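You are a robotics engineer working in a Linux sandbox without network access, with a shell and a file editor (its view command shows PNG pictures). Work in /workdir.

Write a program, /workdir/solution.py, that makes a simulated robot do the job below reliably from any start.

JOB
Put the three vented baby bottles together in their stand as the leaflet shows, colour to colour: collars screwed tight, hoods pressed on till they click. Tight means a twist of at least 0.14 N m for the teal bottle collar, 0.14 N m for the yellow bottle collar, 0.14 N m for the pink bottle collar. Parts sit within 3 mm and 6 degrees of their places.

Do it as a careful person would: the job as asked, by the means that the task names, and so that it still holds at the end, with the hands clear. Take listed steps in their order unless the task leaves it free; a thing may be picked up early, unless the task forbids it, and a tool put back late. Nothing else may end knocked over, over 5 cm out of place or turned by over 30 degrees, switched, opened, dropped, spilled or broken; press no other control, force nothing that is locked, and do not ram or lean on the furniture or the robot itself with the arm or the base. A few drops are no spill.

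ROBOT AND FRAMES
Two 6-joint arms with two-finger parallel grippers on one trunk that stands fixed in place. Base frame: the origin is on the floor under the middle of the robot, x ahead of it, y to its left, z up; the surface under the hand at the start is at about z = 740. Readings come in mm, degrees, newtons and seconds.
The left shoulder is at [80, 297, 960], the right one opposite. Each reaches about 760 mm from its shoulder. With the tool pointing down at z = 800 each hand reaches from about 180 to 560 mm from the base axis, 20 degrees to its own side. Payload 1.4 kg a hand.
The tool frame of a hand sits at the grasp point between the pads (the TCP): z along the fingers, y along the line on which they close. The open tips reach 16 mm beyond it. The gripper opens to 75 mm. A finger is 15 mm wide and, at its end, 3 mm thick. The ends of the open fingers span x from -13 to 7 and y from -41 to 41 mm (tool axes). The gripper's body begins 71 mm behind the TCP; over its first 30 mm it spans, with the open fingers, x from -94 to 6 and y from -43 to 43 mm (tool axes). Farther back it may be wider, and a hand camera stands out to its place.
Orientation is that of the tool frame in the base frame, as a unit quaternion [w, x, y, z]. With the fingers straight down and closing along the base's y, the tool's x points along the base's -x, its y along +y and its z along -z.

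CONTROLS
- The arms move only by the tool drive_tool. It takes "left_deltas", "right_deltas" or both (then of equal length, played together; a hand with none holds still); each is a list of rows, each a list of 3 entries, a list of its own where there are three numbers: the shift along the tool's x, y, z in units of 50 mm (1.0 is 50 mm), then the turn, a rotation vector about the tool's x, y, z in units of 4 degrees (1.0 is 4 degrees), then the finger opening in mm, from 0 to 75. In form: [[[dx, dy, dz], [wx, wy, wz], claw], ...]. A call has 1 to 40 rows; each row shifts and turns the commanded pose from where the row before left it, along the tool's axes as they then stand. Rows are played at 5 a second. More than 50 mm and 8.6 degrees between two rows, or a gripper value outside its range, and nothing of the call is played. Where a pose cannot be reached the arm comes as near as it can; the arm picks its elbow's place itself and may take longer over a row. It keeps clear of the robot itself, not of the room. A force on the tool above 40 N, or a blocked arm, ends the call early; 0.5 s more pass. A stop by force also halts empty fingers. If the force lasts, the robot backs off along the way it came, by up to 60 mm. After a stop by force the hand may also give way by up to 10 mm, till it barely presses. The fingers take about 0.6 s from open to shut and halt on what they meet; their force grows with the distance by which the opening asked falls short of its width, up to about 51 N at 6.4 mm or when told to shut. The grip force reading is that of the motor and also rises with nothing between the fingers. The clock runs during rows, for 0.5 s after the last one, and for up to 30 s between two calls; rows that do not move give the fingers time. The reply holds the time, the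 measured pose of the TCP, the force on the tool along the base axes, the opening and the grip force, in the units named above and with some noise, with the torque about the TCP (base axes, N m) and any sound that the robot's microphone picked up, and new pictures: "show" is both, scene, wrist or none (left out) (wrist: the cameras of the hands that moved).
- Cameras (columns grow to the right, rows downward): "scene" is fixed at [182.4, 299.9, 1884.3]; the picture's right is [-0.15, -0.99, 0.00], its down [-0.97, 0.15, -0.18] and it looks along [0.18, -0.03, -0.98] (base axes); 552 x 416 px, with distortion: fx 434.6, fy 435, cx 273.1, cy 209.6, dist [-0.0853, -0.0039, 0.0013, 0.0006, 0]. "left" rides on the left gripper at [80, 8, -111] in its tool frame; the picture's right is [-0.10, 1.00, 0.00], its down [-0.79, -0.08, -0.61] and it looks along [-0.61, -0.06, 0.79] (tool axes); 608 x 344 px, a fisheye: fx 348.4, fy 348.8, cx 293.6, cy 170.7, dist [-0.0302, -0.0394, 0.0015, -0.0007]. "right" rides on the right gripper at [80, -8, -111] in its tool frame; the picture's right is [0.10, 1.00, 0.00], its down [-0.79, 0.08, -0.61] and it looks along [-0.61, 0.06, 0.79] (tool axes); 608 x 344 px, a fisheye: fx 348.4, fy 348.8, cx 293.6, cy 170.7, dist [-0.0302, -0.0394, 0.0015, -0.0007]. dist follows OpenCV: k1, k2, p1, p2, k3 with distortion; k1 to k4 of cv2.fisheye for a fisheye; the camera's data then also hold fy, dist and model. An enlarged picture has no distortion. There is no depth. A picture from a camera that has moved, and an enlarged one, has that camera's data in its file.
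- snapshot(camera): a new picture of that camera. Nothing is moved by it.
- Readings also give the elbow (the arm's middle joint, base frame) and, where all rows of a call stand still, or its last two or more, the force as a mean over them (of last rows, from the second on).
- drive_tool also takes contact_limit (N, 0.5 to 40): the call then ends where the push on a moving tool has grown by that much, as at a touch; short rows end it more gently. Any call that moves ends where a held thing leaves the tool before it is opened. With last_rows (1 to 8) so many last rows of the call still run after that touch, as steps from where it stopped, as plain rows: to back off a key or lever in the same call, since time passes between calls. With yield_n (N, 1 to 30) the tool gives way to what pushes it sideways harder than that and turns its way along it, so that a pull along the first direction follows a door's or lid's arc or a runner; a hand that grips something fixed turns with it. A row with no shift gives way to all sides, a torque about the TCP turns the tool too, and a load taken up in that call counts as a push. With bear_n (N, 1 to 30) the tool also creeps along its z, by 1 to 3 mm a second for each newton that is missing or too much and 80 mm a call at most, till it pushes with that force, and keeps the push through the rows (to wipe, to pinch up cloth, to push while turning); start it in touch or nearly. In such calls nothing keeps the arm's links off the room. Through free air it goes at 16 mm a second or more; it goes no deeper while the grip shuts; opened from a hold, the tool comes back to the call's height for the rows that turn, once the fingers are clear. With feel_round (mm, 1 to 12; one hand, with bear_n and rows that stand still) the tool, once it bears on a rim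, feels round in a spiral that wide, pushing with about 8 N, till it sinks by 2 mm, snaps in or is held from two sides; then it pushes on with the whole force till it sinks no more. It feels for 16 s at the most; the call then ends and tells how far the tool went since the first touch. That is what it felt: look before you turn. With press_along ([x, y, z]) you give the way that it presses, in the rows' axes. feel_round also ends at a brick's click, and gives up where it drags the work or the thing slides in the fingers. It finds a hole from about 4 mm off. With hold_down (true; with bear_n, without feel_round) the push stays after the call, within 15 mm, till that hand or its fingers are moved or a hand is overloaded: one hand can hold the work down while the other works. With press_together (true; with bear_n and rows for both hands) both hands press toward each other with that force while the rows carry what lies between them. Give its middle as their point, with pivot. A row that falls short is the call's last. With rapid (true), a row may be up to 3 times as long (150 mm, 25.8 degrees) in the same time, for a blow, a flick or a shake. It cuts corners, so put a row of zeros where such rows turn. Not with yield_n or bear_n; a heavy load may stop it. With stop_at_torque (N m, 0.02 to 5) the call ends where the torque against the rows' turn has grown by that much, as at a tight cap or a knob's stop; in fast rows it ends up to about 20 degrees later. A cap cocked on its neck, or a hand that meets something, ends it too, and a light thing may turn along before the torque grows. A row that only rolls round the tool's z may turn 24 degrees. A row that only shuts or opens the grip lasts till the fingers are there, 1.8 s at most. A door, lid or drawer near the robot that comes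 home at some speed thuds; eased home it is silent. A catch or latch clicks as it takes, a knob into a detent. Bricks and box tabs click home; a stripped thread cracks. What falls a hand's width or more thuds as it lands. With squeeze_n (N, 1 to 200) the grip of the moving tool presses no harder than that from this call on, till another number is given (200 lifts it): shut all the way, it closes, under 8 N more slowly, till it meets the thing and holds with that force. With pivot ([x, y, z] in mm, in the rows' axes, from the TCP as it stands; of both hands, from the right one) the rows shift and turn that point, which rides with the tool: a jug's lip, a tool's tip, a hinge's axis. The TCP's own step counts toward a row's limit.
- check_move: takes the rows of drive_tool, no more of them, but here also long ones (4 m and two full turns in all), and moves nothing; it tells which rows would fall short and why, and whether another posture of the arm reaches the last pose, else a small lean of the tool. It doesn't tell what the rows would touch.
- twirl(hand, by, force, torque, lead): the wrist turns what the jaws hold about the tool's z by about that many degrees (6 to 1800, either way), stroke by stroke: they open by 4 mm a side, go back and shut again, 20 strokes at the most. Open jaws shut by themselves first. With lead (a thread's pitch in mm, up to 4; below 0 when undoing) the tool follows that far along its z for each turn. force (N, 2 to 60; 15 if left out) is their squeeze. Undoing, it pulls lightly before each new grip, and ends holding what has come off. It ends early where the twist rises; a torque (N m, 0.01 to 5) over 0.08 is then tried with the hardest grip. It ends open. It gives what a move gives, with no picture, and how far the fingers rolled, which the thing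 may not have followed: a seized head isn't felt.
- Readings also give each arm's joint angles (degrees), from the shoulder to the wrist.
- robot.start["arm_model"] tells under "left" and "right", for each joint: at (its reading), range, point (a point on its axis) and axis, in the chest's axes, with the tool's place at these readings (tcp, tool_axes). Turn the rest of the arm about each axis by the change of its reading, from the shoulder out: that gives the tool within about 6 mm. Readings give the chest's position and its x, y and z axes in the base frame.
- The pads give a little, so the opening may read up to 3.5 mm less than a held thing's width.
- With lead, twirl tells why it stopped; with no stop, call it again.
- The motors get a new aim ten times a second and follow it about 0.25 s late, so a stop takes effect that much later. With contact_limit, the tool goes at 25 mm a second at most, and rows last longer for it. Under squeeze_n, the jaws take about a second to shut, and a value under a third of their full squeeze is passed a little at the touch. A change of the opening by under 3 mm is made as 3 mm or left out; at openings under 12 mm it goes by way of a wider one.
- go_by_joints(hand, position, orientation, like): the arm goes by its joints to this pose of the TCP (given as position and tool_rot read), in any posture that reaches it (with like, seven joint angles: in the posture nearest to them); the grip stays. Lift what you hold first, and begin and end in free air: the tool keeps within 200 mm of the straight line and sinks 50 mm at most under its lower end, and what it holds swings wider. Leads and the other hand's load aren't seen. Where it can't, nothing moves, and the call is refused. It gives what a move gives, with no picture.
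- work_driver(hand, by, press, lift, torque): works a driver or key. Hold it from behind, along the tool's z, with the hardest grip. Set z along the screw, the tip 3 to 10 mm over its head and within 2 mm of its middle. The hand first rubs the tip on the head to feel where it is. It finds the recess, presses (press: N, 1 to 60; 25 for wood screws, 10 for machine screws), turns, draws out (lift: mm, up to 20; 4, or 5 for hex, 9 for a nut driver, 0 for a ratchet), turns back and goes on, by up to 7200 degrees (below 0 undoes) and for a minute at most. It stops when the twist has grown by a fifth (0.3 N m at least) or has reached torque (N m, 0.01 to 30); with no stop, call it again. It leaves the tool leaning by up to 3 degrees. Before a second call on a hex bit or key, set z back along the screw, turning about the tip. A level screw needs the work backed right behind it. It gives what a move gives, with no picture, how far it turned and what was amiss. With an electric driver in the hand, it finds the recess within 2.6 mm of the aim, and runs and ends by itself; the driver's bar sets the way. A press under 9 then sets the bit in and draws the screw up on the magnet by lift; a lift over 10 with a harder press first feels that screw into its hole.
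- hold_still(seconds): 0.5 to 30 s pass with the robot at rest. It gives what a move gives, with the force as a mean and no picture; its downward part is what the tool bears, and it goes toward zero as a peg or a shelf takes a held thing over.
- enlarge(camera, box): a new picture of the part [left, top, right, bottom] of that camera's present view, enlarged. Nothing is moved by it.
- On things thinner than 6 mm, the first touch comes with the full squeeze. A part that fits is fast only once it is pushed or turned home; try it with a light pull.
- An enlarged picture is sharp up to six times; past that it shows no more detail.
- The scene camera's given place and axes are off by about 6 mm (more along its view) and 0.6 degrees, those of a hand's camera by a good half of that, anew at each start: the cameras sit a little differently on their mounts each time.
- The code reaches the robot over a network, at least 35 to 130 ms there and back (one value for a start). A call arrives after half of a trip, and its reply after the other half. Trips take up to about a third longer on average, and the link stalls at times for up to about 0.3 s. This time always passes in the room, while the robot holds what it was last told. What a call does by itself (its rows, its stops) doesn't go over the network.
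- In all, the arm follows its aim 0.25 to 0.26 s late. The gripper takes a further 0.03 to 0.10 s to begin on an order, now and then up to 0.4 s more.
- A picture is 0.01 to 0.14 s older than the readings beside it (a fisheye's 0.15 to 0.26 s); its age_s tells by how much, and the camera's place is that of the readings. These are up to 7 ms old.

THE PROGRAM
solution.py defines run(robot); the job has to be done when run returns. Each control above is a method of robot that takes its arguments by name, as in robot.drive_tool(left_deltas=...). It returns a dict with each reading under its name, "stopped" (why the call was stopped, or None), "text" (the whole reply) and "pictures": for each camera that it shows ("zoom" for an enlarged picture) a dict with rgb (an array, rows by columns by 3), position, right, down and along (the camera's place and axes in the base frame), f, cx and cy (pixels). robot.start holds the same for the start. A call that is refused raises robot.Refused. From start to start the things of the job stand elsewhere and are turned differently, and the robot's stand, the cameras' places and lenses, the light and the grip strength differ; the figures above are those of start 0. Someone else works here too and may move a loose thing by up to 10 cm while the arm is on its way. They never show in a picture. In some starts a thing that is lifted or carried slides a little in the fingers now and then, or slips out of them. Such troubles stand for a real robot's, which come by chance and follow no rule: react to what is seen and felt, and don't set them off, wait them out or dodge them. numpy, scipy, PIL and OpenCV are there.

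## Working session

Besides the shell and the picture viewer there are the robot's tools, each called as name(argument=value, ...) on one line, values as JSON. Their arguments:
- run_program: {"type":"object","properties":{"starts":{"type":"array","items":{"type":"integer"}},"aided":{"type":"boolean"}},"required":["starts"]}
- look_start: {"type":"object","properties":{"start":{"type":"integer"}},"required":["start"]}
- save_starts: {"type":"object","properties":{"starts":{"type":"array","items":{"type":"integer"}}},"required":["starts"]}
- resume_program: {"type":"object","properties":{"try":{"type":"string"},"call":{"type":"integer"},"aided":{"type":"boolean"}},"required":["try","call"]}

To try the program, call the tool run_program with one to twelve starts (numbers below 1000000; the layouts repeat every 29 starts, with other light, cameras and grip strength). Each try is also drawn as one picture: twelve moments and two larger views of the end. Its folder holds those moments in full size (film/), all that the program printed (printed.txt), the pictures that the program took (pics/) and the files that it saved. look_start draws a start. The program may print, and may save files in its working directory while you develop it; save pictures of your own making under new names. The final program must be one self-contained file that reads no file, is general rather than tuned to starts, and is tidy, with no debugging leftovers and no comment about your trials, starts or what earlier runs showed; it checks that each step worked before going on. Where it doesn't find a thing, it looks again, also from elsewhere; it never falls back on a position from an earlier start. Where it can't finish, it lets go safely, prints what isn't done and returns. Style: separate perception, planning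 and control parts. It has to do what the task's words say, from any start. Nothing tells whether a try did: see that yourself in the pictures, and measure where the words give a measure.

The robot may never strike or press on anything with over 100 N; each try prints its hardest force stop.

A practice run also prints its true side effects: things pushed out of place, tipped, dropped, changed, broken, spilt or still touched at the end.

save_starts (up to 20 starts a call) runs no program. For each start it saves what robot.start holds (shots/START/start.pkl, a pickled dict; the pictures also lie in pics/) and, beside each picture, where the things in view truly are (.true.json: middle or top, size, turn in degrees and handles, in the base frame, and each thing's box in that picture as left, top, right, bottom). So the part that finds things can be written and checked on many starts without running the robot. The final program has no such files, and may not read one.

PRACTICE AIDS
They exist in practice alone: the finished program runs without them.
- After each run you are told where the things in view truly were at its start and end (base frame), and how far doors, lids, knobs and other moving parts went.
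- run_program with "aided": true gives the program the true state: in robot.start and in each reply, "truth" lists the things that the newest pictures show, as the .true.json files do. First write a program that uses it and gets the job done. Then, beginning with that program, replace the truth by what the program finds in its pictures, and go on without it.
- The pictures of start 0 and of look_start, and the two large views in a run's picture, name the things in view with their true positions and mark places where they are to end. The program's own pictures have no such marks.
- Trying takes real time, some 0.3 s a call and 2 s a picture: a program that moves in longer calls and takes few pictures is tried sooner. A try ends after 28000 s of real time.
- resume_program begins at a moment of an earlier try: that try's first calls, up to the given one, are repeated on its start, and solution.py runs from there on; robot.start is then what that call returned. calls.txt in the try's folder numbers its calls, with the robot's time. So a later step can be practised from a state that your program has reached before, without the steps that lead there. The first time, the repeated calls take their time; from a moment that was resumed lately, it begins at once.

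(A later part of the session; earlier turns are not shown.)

run_program(starts=[2,3,5,6,8,11,14,17], aided=true)

```text
start 2: the program ran to its end; ended at 35 s after 27 calls; force stops 0; side effects: none; picture: runs/024_start2/film.png
truly, at the start (base frame, mm): bottle stand middle [483.0, 249.0, 756.0], turned -94.0 degrees; teal vented bottle middle [452.0, 462.0, 794.0], turned -39.0 degrees; vent tube middle [541.0, 517.0, 783.0], turned 170.0 degrees; latex teat middle [670.0, 71.0, 760.0], turned -135.0 degrees; yellow vented bottle middle [331.0, 459.0, 794.0], turned -174.0 degrees; vent tube middle [573.0, 646.0, 783.0], turned 140.0 degrees; latex teat middle [353.0, 130.0, 760.0], turned -18.0 degrees; pink vented bottle middle [377.0, 355.0, 794.0], turned -26.0 degrees; vent tube middle [498.0, 663.0, 783.0], turned 60.0 degrees; latex teat middle [451.0, 49.0, 760.0], turned 174.0 degrees; teal bottle collar middle [631.0, -112.0, 750.0], turned -41.0 degrees; teal teat hood middle [326.0, -215.0, 762.0], turned 124.0 degrees; yellow bottle collar middle [599.0, 229.0, 750.0], turned -112.0 degrees; yellow teat hood middle [459.0, -40.0, 762.0], turned 81.0 degrees; pink bottle collar middle [306.0, 222.0, 750.0], turned -14.0 degrees; pink teat hood middle [556.0, -241.0, 762.0], turned 33.0 degrees
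truly, at the end (base frame, mm): bottle stand middle [483.0, 249.0, 756.0], turned -94.0 degrees; teal vented bottle middle [452.0, 462.0, 794.0], turned -39.0 degrees; vent tube middle [541.0, 517.0, 783.0], turned 170.0 degrees; latex teat middle [670.0, 71.0, 760.0], turned -135.0 degrees; yellow vented bottle middle [331.0, 459.0, 794.0], turned -174.0 degrees; vent tube middle [573.0, 646.0, 783.0], turned 140.0 degrees; latex teat middle [353.0, 130.0, 760.0], turned -18.0 degrees; pink vented bottle middle [377.0, 355.0, 794.0], turned -26.0 degrees; vent tube middle [498.0, 663.0, 783.0], turned 60.0 degrees; latex teat middle [451.0, 49.0, 760.0], turned 174.0 degrees; teal bottle collar middle [631.0, -112.0, 750.0], turned -41.0 degrees; teal teat hood middle [326.0, -215.0, 762.0], turned 124.0 degrees; yellow bottle collar middle [599.0, 229.0, 750.0], turned -112.0 degrees; yellow teat hood middle [459.0, -40.0, 762.0], turned 81.0 degrees; pink bottle collar middle [306.0, 222.0, 750.0], turned -14.0 degrees; pink teat hood middle [556.0, -241.0, 762.0], turned 33.0 degrees

start 3: the program ran to its end; ended at 35 s after 27 calls; force stops 0; side effects: none; picture: runs/024_start3/film.png
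truly, at the start (base frame, mm): bottle stand middle [526.0, 250.0, 756.0], turned 7.0 degrees; teal vented bottle middle [405.0, 580.0, 794.0], turned 39.0 degrees; vent tube middle [664.0, 530.0, 783.0], turned 73.0 degrees; latex teat middle [299.0, 253.0, 760.0], turned -137.0 degrees; yellow vented bottle middle [371.0, 368.0, 794.0], turned -172.0 degrees; vent tube middle [347.0, 499.0, 783.0], turned 93.0 degrees; latex teat middle [397.0, -17.0, 760.0], turned -46.0 degrees; pink vented bottle middle [441.0, 490.0, 794.0], turned -77.0 degrees; vent tube middle [620.0, 595.0, 783.0], turned -148.0 degrees; latex teat middle [467.0, 105.0, 760.0], turned 67.0 degrees; teal bottle collar middle [677.0, -173.0, 750.0], turned 3.0 degrees; teal teat hood middle [591.0, 21.0, 762.0], turned 137.0 degrees; yellow bottle collar middle [377.0, 89.0, 750.0], turned 53.0 degrees; yellow teat hood middle [594.0, -224.0, 762.0], turned 42.0 degrees; pink bottle collar middle [654.0, 126.0, 750.0], turned -163.0 degrees; pink teat hood middle [488.0, -187.0, 762.0], turned 136.0 degrees
truly, at the end (base frame, mm): bottle stand middle [526.0, 250.0, 756.0], turned 7.0 degrees; teal vented bottle middle [405.0, 580.0, 794.0], turned 39.0 degrees; vent tube middle [664.0, 530.0, 783.0], turned 73.0 degrees; latex teat middle [299.0, 253.0, 760.0], turned -137.0 degrees; yellow vented bottle middle [371.0, 368.0, 794.0], turned -172.0 degrees; vent tube middle [347.0, 499.0, 783.0], turned 93.0 degrees; latex teat middle [397.0, -17.0, 760.0], turned -46.0 degrees; pink vented bottle middle [441.0, 490.0, 794.0], turned -77.0 degrees; vent tube middle [620.0, 595.0, 783.0], turned -148.0 degrees; latex teat middle [467.0, 105.0, 760.0], turned 67.0 degrees; teal bottle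 collar middle [677.0, -173.0, 750.0], turned 3.0 degrees; teal teat hood middle [591.0, 21.0, 762.0], turned 137.0 degrees; yellow bottle collar middle [377.0, 89.0, 750.0], turned 53.0 degrees; yellow teat hood middle [594.0, -224.0, 762.0], turned 42.0 degrees; pink bottle collar middle [654.0, 126.0, 750.0], turned -163.0 degrees; pink teat hood middle [488.0, -187.0, 762.0], turned 136.0 degrees

start 5: the program ran to its end; ended at 36 s after 30 calls; force stops 0; side effects: none; picture: runs/024_start5/film.png
truly, at the start (base frame, mm): bottle stand middle [479.0, 170.0, 756.0], turned 78.0 degrees; teal vented bottle middle [700.0, 421.0, 794.0], turned -168.0 degrees; vent tube middle [500.0, 525.0, 798.0], turned 37.0 degrees; latex teat middle [669.0, -212.0, 760.0], turned -78.0 degrees; yellow vented bottle middle [268.0, 161.0, 794.0], turned 127.0 degrees; vent tube middle [317.0, 496.0, 783.0], turned 6.0 degrees; latex teat middle [530.0, -214.0, 760.0], turned -71.0 degrees; pink vented bottle middle [399.0, 440.0, 794.0], turned -96.0 degrees; vent tube middle [418.0, 541.0, 783.0], turned 8.0 degrees; latex teat middle [615.0, -103.0, 760.0], turned -75.0 degrees; teal bottle collar middle [386.0, -24.0, 750.0], turned -153.0 degrees; teal teat hood middle [268.0, -187.0, 762.0], turned 16.0 degrees; yellow bottle collar middle [255.0, 70.0, 750.0], turned -39.0 degrees; yellow teat hood middle [487.0, -87.0, 762.0], turned -68.0 degrees; pink bottle collar middle [346.0, -303.0, 750.0], turned 124.0 degrees; pink teat hood middle [353.0, 115.0, 762.0], turned -180.0 degrees
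truly, at the end (base frame, mm): bottle stand middle [479.0, 170.0, 756.0], turned 78.0 degrees; teal vented bottle middle [700.0, 421.0, 794.0], turned -168.0 degrees; vent tube middle [500.0, 525.0, 798.0], turned 37.0 degrees; latex teat middle [669.0, -212.0, 760.0], turned -78.0 degrees; yellow vented bottle middle [268.0, 161.0, 794.0], turned 127.0 degrees; vent tube middle [317.0, 496.0, 783.0], turned 6.0 degrees; latex teat middle [530.0, -214.0, 760.0], turned -71.0 degrees; pink vented bottle middle [399.0, 440.0, 794.0], turned -96.0 degrees; vent tube middle [418.0, 541.0, 783.0], turned 8.0 degrees; latex teat middle [615.0, -103.0, 760.0], turned -75.0 degrees; teal bottle collar middle [386.0, -24.0, 750.0], turned -153.0 degrees; teal teat hood middle [268.0, -187.0, 762.0], turned 16.0 degrees; yellow bottle collar middle [255.0, 70.0, 750.0], turned -39.0 degrees; yellow teat hood middle [487.0, -87.0, 762.0], turned -68.0 degrees; pink bottle collar middle [346.0, -303.0, 750.0], turned 124.0 degrees; pink teat hood middle [353.0, 115.0, 762.0], turned -180.0 degrees

start 6: the program ran to its end; ended at 33 s after 27 calls; force stops 0; side effects: none; picture: runs/024_start6/film.png
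truly, at the start (base frame, mm): bottle stand middle [334.0, 43.0, 756.0], turned -96.0 degrees; teal vented bottle middle [318.0, 252.0, 794.0], turned 128.0 degrees; vent tube middle [557.0, 259.0, 783.0], turned -14.0 degrees; latex teat middle [318.0, -253.0, 760.0], turned -5.0 degrees; yellow vented bottle middle [332.0, 352.0, 794.0], turned 96.0 degrees; vent tube middle [375.0, 474.0, 783.0], turned -129.0 degrees; latex teat middle [525.0, -222.0, 760.0], turned 70.0 degrees; pink vented bottle middle [460.0, 233.0, 794.0], turned -101.0 degrees; vent tube middle [618.0, 408.0, 783.0], turned -70.0 degrees; latex teat middle [748.0, -180.0, 760.0], turned -108.0 degrees; teal bottle collar middle [526.0, -84.0, 750.0], turned -22.0 degrees; teal teat hood middle [296.0, -189.0, 762.0], turned -95.0 degrees; yellow bottle collar middle [647.0, -135.0, 750.0], turned 162.0 degrees; yellow teat hood middle [472.0, 37.0, 762.0], turned 179.0 degrees; pink bottle collar middle [425.0, -164.0, 750.0], turned 173.0 degrees; pink teat hood middle [431.0, -292.0, 762.0], turned 166.0 degrees
truly, at the end (base frame, mm): bottle stand middle [334.0, 43.0, 756.0], turned -96.0 degrees; teal vented bottle middle [318.0, 252.0, 794.0], turned 128.0 degrees; vent tube middle [557.0, 259.0, 783.0], turned -14.0 degrees; latex teat middle [318.0, -253.0, 760.0], turned -5.0 degrees; yellow vented bottle middle [332.0, 352.0, 794.0], turned 96.0 degrees; vent tube middle [375.0, 474.0, 783.0], turned -129.0 degrees; latex teat middle [525.0, -222.0, 760.0], turned 70.0 degrees; pink vented bottle middle [460.0, 233.0, 794.0], turned -101.0 degrees; vent tube middle [618.0, 408.0, 783.0], turned -70.0 degrees; latex teat middle [748.0, -180.0, 760.0], turned -108.0 degrees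; teal bottle collar middle [526.0, -84.0, 750.0], turned -22.0 degrees; teal teat hood middle [296.0, -189.0, 762.0], turned -95.0 degrees; yellow bottle collar middle [647.0, -135.0, 750.0], turned 162.0 degrees; yellow teat hood middle [472.0, 37.0, 762.0], turned 179.0 degrees; pink bottle collar middle [425.0, -164.0, 750.0], turned 173.0 degrees; pink teat hood middle [431.0, -292.0, 762.0], turned 166.0 degrees

start 8: the program crashed; ended at 0 s after 1 calls; force stops 0; side effects: none; picture: runs/024_start8/film.png
truly, at the start (base frame, mm): bottle stand middle [380.0, 82.0, 756.0], turned -135.0 degrees; teal vented bottle middle [309.0, 255.0, 794.0], turned 156.0 degrees; vent tube middle [497.0, 463.0, 783.0], turned -175.0 degrees; latex teat middle [602.0, -24.0, 760.0], turned 178.0 degrees; yellow vented bottle middle [616.0, 281.0, 794.0], turned 0.0 degrees; vent tube middle [457.0, 548.0, 783.0], turned 83.0 degrees; latex teat middle [452.0, -114.0, 760.0], turned -105.0 degrees; pink vented bottle middle [406.0, 318.0, 794.0], turned 163.0 degrees; vent tube middle [636.0, 481.0, 783.0], turned -3.0 degrees; latex teat middle [385.0, -146.0, 760.0], turned -1.0 degrees; teal bottle collar middle [524.0, 262.0, 750.0], turned 58.0 degrees; teal teat hood middle [586.0, 63.0, 762.0], turned -77.0 degrees; yellow bottle collar middle [302.0, -218.0, 750.0], turned 111.0 degrees; yellow teat hood middle [428.0, -323.0, 762.0], turned 50.0 degrees; pink bottle collar middle [611.0, -98.0, 750.0], turned -63.0 degrees; pink teat hood middle [509.0, -227.0, 762.0], turned 150.0 degrees
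truly, at the end (base frame, mm): bottle stand middle [380.0, 82.0, 756.0], turned -135.0 degrees; teal vented bottle middle [309.0, 255.0, 794.0], turned 156.0 degrees; vent tube middle [497.0, 463.0, 783.0], turned -175.0 degrees; latex teat middle [602.0, -24.0, 760.0], turned 178.0 degrees; yellow vented bottle middle [616.0, 281.0, 794.0], turned 0.0 degrees; vent tube middle [457.0, 548.0, 783.0], turned 83.0 degrees; latex teat middle [452.0, -114.0, 760.0], turned -105.0 degrees; pink vented bottle middle [406.0, 318.0, 794.0], turned 163.0 degrees; vent tube middle [636.0, 481.0, 783.0], turned -3.0 degrees; latex teat middle [385.0, -146.0, 760.0], turned -1.0 degrees; teal bottle collar middle [524.0, 262.0, 750.0], turned 58.0 degrees; teal teat hood middle [586.0, 63.0, 762.0], turned -77.0 degrees; yellow bottle collar middle [302.0, -218.0, 750.0], turned 111.0 degrees; yellow teat hood middle [428.0, -323.0, 762.0], turned 50.0 degrees; pink bottle collar middle [611.0, -98.0, 750.0], turned -63.0 degrees; pink teat hood middle [509.0, -227.0, 762.0], turned 150.0 degrees
Traceback (most recent call last):
  File "solution.py", line 635, in run
    for A in rig.arms.values(): A.follow(sweep(A,np.array([80 if A.side=='left' else -10,-35,130,70,0,0])*DEG))
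                                ~~~~~~~~^^^^^^^^^^^^^^^^^^^^^^^^^^^^^^^^^^^^^^^^^^^^^^^^^^^^^^^^^^^^^^^^^^^^^^^
  File "solution.py", line 554, in follow
    self.play([*(np.array(aims) + ways + speeds * self.LAG), *(aims[-1] + k * ways[-1] for k in (1, 1, 0.5))])
    ~~~~~~~~~^^^^^^^^^^^^^^^^^^^^^^^^^^^^^^^^^^^^^^^^^^^^^^^^^^^^^^^^^^^^^^^^^^^^^^^^^^^^^^^^^^^^^^^^^^^^^^^^^
  File "solution.py", line 540, in play
    self.rig.drive(**{self.side + "_deltas": rows[first:first + 40]}, **options)
    ~~~~~~~~~~~~~~^^^^^^^^^^^^^^^^^^^^^^^^^^^^^^^^^^^^^^^^^^^^^^^^^^^^^^^^^^^^^^
  File "solution.py", line 484, in drive
    reply = self.robot.drive_tool(**arguments)
  File "solution.py", line 589, in g
    r=f(**kw); s.n+=1; s.last=r; s.clock=r.get('clock',s.clock)
Refused: 75.1 is not a number from 0 to 75

start 11: the program ran to its end; ended at 34 s after 27 calls; force stops 0; side effects: none; picture: runs/024_start11/film.png
truly, at the start (base frame, mm): bottle stand middle [588.0, 97.0, 756.0], turned -84.0 degrees; teal vented bottle middle [480.0, 252.0, 794.0], turned -156.0 degrees; vent tube middle [515.0, 578.0, 799.0], turned -36.0 degrees; latex teat middle [426.0, 144.0, 760.0], turned 38.0 degrees; yellow vented bottle middle [370.0, 342.0, 794.0], turned -139.0 degrees; vent tube middle [589.0, 380.0, 783.0], turned 153.0 degrees; latex teat middle [330.0, 36.0, 760.0], turned -86.0 degrees; pink vented bottle middle [353.0, 440.0, 794.0], turned 91.0 degrees; vent tube middle [649.0, 476.0, 783.0], turned -46.0 degrees; latex teat middle [531.0, -114.0, 760.0], turned 89.0 degrees; teal bottle collar middle [373.0, -75.0, 750.0], turned 67.0 degrees; teal teat hood middle [605.0, -279.0, 762.0], turned 49.0 degrees; yellow bottle collar middle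 [340.0, 114.0, 750.0], turned 80.0 degrees; yellow teat hood middle [614.0, -150.0, 762.0], turned 119.0 degrees; pink bottle collar middle [367.0, -223.0, 750.0], turned -114.0 degrees; pink teat hood middle [513.0, -240.0, 762.0], turned -176.0 degrees
truly, at the end (base frame, mm): bottle stand middle [588.0, 97.0, 756.0], turned -84.0 degrees; teal vented bottle middle [480.0, 252.0, 794.0], turned -156.0 degrees; vent tube middle [515.0, 578.0, 799.0], turned -36.0 degrees; latex teat middle [426.0, 144.0, 760.0], turned 38.0 degrees; yellow vented bottle middle [370.0, 342.0, 794.0], turned -139.0 degrees; vent tube middle [589.0, 380.0, 783.0], turned 153.0 degrees; latex teat middle [330.0, 36.0, 760.0], turned -86.0 degrees; pink vented bottle middle [353.0, 440.0, 794.0], turned 91.0 degrees; vent tube middle [649.0, 476.0, 783.0], turned -46.0 degrees; latex teat middle [531.0, -114.0, 760.0], turned 89.0 degrees; teal bottle collar middle [373.0, -75.0, 750.0], turned 67.0 degrees; teal teat hood middle [605.0, -279.0, 762.0], turned 49.0 degrees; yellow bottle collar middle [340.0, 114.0, 750.0], turned 80.0 degrees; yellow teat hood middle [614.0, -150.0, 762.0], turned 119.0 degrees; pink bottle collar middle [367.0, -223.0, 750.0], turned -114.0 degrees; pink teat hood middle [513.0, -240.0, 762.0], turned -176.0 degrees

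start 14: the program ran to its end; ended at 34 s after 27 calls; force stops 0; side effects: none; picture: runs/024_start14/film.png
truly, at the start (base frame, mm): bottle stand middle [438.0, 147.0, 756.0], turned -92.0 degrees; teal vented bottle middle [530.0, 585.0, 794.0], turned 43.0 degrees; vent tube middle [355.0, 544.0, 783.0], turned -72.0 degrees; latex teat middle [443.0, -37.0, 760.0], turned 118.0 degrees; yellow vented bottle middle [260.0, 435.0, 794.0], turned 145.0 degrees; vent tube middle [518.0, 366.0, 799.0], turned 19.0 degrees; latex teat middle [537.0, 70.0, 760.0], turned 138.0 degrees; pink vented bottle middle [616.0, 484.0, 794.0], turned -72.0 degrees; vent tube middle [460.0, 314.0, 783.0], turned 6.0 degrees; latex teat middle [506.0, -226.0, 760.0], turned 102.0 degrees; teal bottle collar middle [261.0, -319.0, 750.0], turned 170.0 degrees; teal teat hood middle [291.0, 119.0, 762.0], turned -96.0 degrees; yellow bottle collar middle [570.0, 249.0, 750.0], turned -23.0 degrees; yellow teat hood middle [410.0, -304.0, 762.0], turned -126.0 degrees; pink bottle collar middle [395.0, -138.0, 750.0], turned -15.0 degrees; pink teat hood middle [534.0, -149.0, 762.0], turned -141.0 degrees
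truly, at the end (base frame, mm): bottle stand middle [438.0, 147.0, 756.0], turned -92.0 degrees; teal vented bottle middle [530.0, 585.0, 794.0], turned 43.0 degrees; vent tube middle [355.0, 544.0, 783.0], turned -72.0 degrees; latex teat middle [443.0, -37.0, 760.0], turned 118.0 degrees; yellow vented bottle middle [260.0, 435.0, 794.0], turned 145.0 degrees; vent tube middle [518.0, 366.0, 799.0], turned 19.0 degrees; latex teat middle [537.0, 70.0, 760.0], turned 138.0 degrees; pink vented bottle middle [616.0, 484.0, 794.0], turned -72.0 degrees; vent tube middle [460.0, 314.0, 783.0], turned 6.0 degrees; latex teat middle [506.0, -226.0, 760.0], turned 102.0 degrees; teal bottle collar middle [261.0, -319.0, 750.0], turned 170.0 degrees; teal teat hood middle [291.0, 119.0, 762.0], turned -96.0 degrees; yellow bottle collar middle [570.0, 249.0, 750.0], turned -23.0 degrees; yellow teat hood middle [410.0, -304.0, 762.0], turned -126.0 degrees; pink bottle collar middle [395.0, -138.0, 750.0], turned -15.0 degrees; pink teat hood middle [534.0, -149.0, 762.0], turned -141.0 degrees

start 17: the program ran to its end; ended at 35 s after 30 calls; force stops 0; side effects: none; picture: runs/024_start17/film.png
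truly, at the start (base frame, mm): bottle stand middle [405.0, 267.0, 756.0], turned -178.0 degrees; teal vented bottle middle [465.0, 424.0, 794.0], turned 157.0 degrees; vent tube middle [433.0, 573.0, 783.0], turned 62.0 degrees; latex teat middle [385.0, -30.0, 760.0], turned 21.0 degrees; yellow vented bottle middle [297.0, 94.0, 794.0], turned 109.0 degrees; vent tube middle [654.0, 550.0, 783.0], turned -71.0 degrees; latex teat middle [600.0, 160.0, 760.0], turned -63.0 degrees; pink vented bottle middle [630.0, 245.0, 794.0], turned 41.0 degrees; vent tube middle [398.0, 122.0, 783.0], turned -164.0 degrees; latex teat middle [465.0, -176.0, 760.0], turned -16.0 degrees; teal bottle collar middle [544.0, -162.0, 750.0], turned -8.0 degrees; teal teat hood middle [500.0, 13.0, 762.0], turned -174.0 degrees; yellow bottle collar middle [479.0, 132.0, 750.0], turned 100.0 degrees; yellow teat hood middle [630.0, -23.0, 762.0], turned -2.0 degrees; pink bottle collar middle [317.0, -187.0, 750.0], turned 30.0 degrees; pink teat hood middle [480.0, -300.0, 762.0], turned 135.0 degrees
truly, at the end (base frame, mm): bottle stand middle [405.0, 267.0, 756.0], turned -178.0 degrees; teal vented bottle middle [465.0, 424.0, 794.0], turned 157.0 degrees; vent tube middle [433.0, 573.0, 783.0], turned 62.0 degrees; latex teat middle [385.0, -30.0, 760.0], turned 21.0 degrees; yellow vented bottle middle [297.0, 94.0, 794.0], turned 109.0 degrees; vent tube middle [654.0, 550.0, 783.0], turned -71.0 degrees; latex teat middle [600.0, 160.0, 760.0], turned -63.0 degrees; pink vented bottle middle [630.0, 245.0, 794.0], turned 41.0 degrees; vent tube middle [398.0, 122.0, 783.0], turned -164.0 degrees; latex teat middle [465.0, -176.0, 760.0], turned -16.0 degrees; teal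 bottle collar middle [544.0, -162.0, 750.0], turned -8.0 degrees; teal teat hood middle [500.0, 13.0, 762.0], turned -174.0 degrees; yellow bottle collar middle [479.0, 132.0, 750.0], turned 100.0 degrees; yellow teat hood middle [630.0, -23.0, 762.0], turned -2.0 degrees; pink bottle collar middle [317.0, -187.0, 750.0], turned 30.0 degrees; pink teat hood middle [480.0, -300.0, 762.0], turned 135.0 degrees
```

```bash
cd /workdir && cat tmp/pose0.py | cut -c1-260; cat tmp/kin.py | cut -c1-200 | tail -15
```

```text
import sys; sys.path.insert(0,'exp'); sys.path.insert(0,'.')
from base import *; from vis import *; from mont import montage
import json
np.set_printoptions(precision=2,suppress=True,linewidth=170)
D=[d for d in pickle.load(open('runs/005_start0/cal0.pkl','rb')) if 'cp' in d]
OB=bodies_from_truth(json.load(open('shots/0/pics/000_scene.true.json'))['things'])
B=[(SH[k],p,np.eye(3)) for k,c,p in OB]
fm={}
for side in ('left','right'):
    st=np.array([Cam(d['pic']).lab[...,0] for d in D if d['side']==side])
    m=(np.percentile(st,85,axis=0)<26).astype(np.uint8); fm[side]=cv2.dilate(m,np.ones((7,7),np.uint8)).astype(np.float32)
def coarse(cam,Es,mask):
    L=cv2.GaussianBlur(cam.lab,(0,0),1.5); gx=cv2.Sobel(L,cv2.CV_32F,1,0)/8; gy=cv2.Sobel(L,cv2.CV_32F,0,1)/8
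    W=np.concatenate([E['W'][E['sil']] for E in Es]); n=np.concatenate([E['n'][E['sil']] for E in Es])
    k=np.random.default_rng(0).permutation(len(W))[:250]; W=W[k]; n=n[k]
    a=np.radians(np.arange(-8,8.1,.4)); g=np.stack(np.meshgrid(a,a,np.radians(np.arange(-6,6.1,1.5))),-1).reshape(-1,3)
    Rs=cam.R@Rot.from_rotvec(g).as_matrix(); uv=cam.proj_c((W-cam.pos)@Rs)
    s=np.linalg.norm(cam.sample(uv,gx)*n[:,:1]+cam.sample(uv,gy)*n[:,1:],axis=2)
    s=np.minimum(s,4)*(cam.sample(uv,mask)<.1)*cam.inside(uv)
    cam.R=Rs[s.sum(1).argmax()]
def refine(cam,mask,rngs):
    for rng in rngs:
        Js=[];rs=[];ws=[];Es=[]
        for b in B:
            dist=np.linalg.norm(b[1]-cam.pos)
            if not cam.inside(cam.proj(b[1]),-80) or dist>600: continue
            E=visible(cam,b,B,dist/cam.f[0]*5)
            if not len(E['uv']): continue
            off,w=find_edges(cam,E,rng,mask); J=proj_jac(cam,E['W'],E['n'])
            Js.append(np.hstack([-J,-np.cross(E['W']-cam.pos,J)])); rs.append(off); ws.append(w*np.where(E['sil'],1,.3)); Es.append(E)
        J=np.vstack(Js); r=np.concatenate(rs); w=np.concatenate(ws); x=np.zeros(6)
        for _ in range(5):
            ww=w/(1+((r-J@x)/(rng/3))**2); x=np.linalg.solve(J.T@(J*ww[:,None])+np.diag([.1]*3+[1e3]*3),J.T@(ww*r))
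        cam.pos=cam.pos+x[:3]; cam.R=rv(x[3:])@cam.R
    return Es,np.median(np.abs(r[w>.5])),(w>.5).sum()
ims=[]
for i,d in enumerate(D):
    cam=Cam(d['pic']); p0,R0_=cam.pos.copy(),cam.R.copy(); m=fm[d['side']]
    Es=[visible(cam,b,B,6) for b in B]
    coarse(cam,Es,m); Es,res,n=refine(cam,m,(10,8,8,6,5,4,3,3,2,2))
    d['cam']=(cam.pos,cam.R); d['res']=res
    print(i,d['side'][0],'res %.2f'%res,n,'dp',cam.pos-p0,'drot tool',np.degrees(d['R'].T@logR(cam.R@R0_.T)))
    ims.append(draw(cam,Es))
pickle.dump((D,fm),open('tmp/cal0p.pkl','wb'))
montage(ims[0:48:8],2,'tmp/m.png')
    def res(x,use):
        out=[]
        for k,(q,dd) in enumerate(zip(Q,d)):
            dq=x[:6]+use[0]*x[12:18]*G[k]+use[1]*x[18:24]*np.sign(E[k])+use[2]*x[24:30]*np.tanh(G[k]/.05)+use[3]*x[30:36]*np.radians(0)+use[3]*x[30:36]*(q-np.mean(Q,0))
            p,R=fk(side,q+np.radians(dq)); c=p+R@(m0+x[6:9]); C=R@rv(np.radians(x[9:12]))@M0
            if use[4]:
                b=np.array([60,-300*s,920]); T=rv(np.radians([x[36],x[37],0])); c=b+T@(c-b)+x[38:41]; C=T@C
            dp=dd['cam'][0]-c; dr=logR(dd['cam'][1]@C.T); far=C[:,2]*280
            out.append(np.r_[(dp+np.cross(dr,far))/.4,np.degrees(dr)/.15])
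        return np.r_[np.ravel(out),x[:6]/3,x[6:9]/3,x[9:12]/.4,x[12:]/3]
    for use in ([0,0,0,0,0],[1,0,0,0,0],[0,1,0,0,0],[1,1,0,0,0],[1,1,1,0,0],[1,1,1,1,0],[1,1,1,0,1]):
        f=least_squares(res,np.zeros(41),args=(use,),loss='soft_l1'); r=f.fun[:6*len(d)].reshape(-1,6)
        print(side,use,'cost %.0f'%f.cost,'mm',np.median(np.abs(r[:,:3]),0)*.4*1.48,'deg',np.median(np.abs(r[:,3:]),0)*.15*1.48)
        if sum(use) in(0,2) or use[4] or use[3]: print('    off',f.x[:6],'mount',f.x[6:12],'\n    flex',f.x[12:18],'play',f.x[18:24],'gsign',f.x[24:30],'scale',f.x[30:36],'base',f.x[36:])
    print('G range',G.min(0),G.max(0))
```

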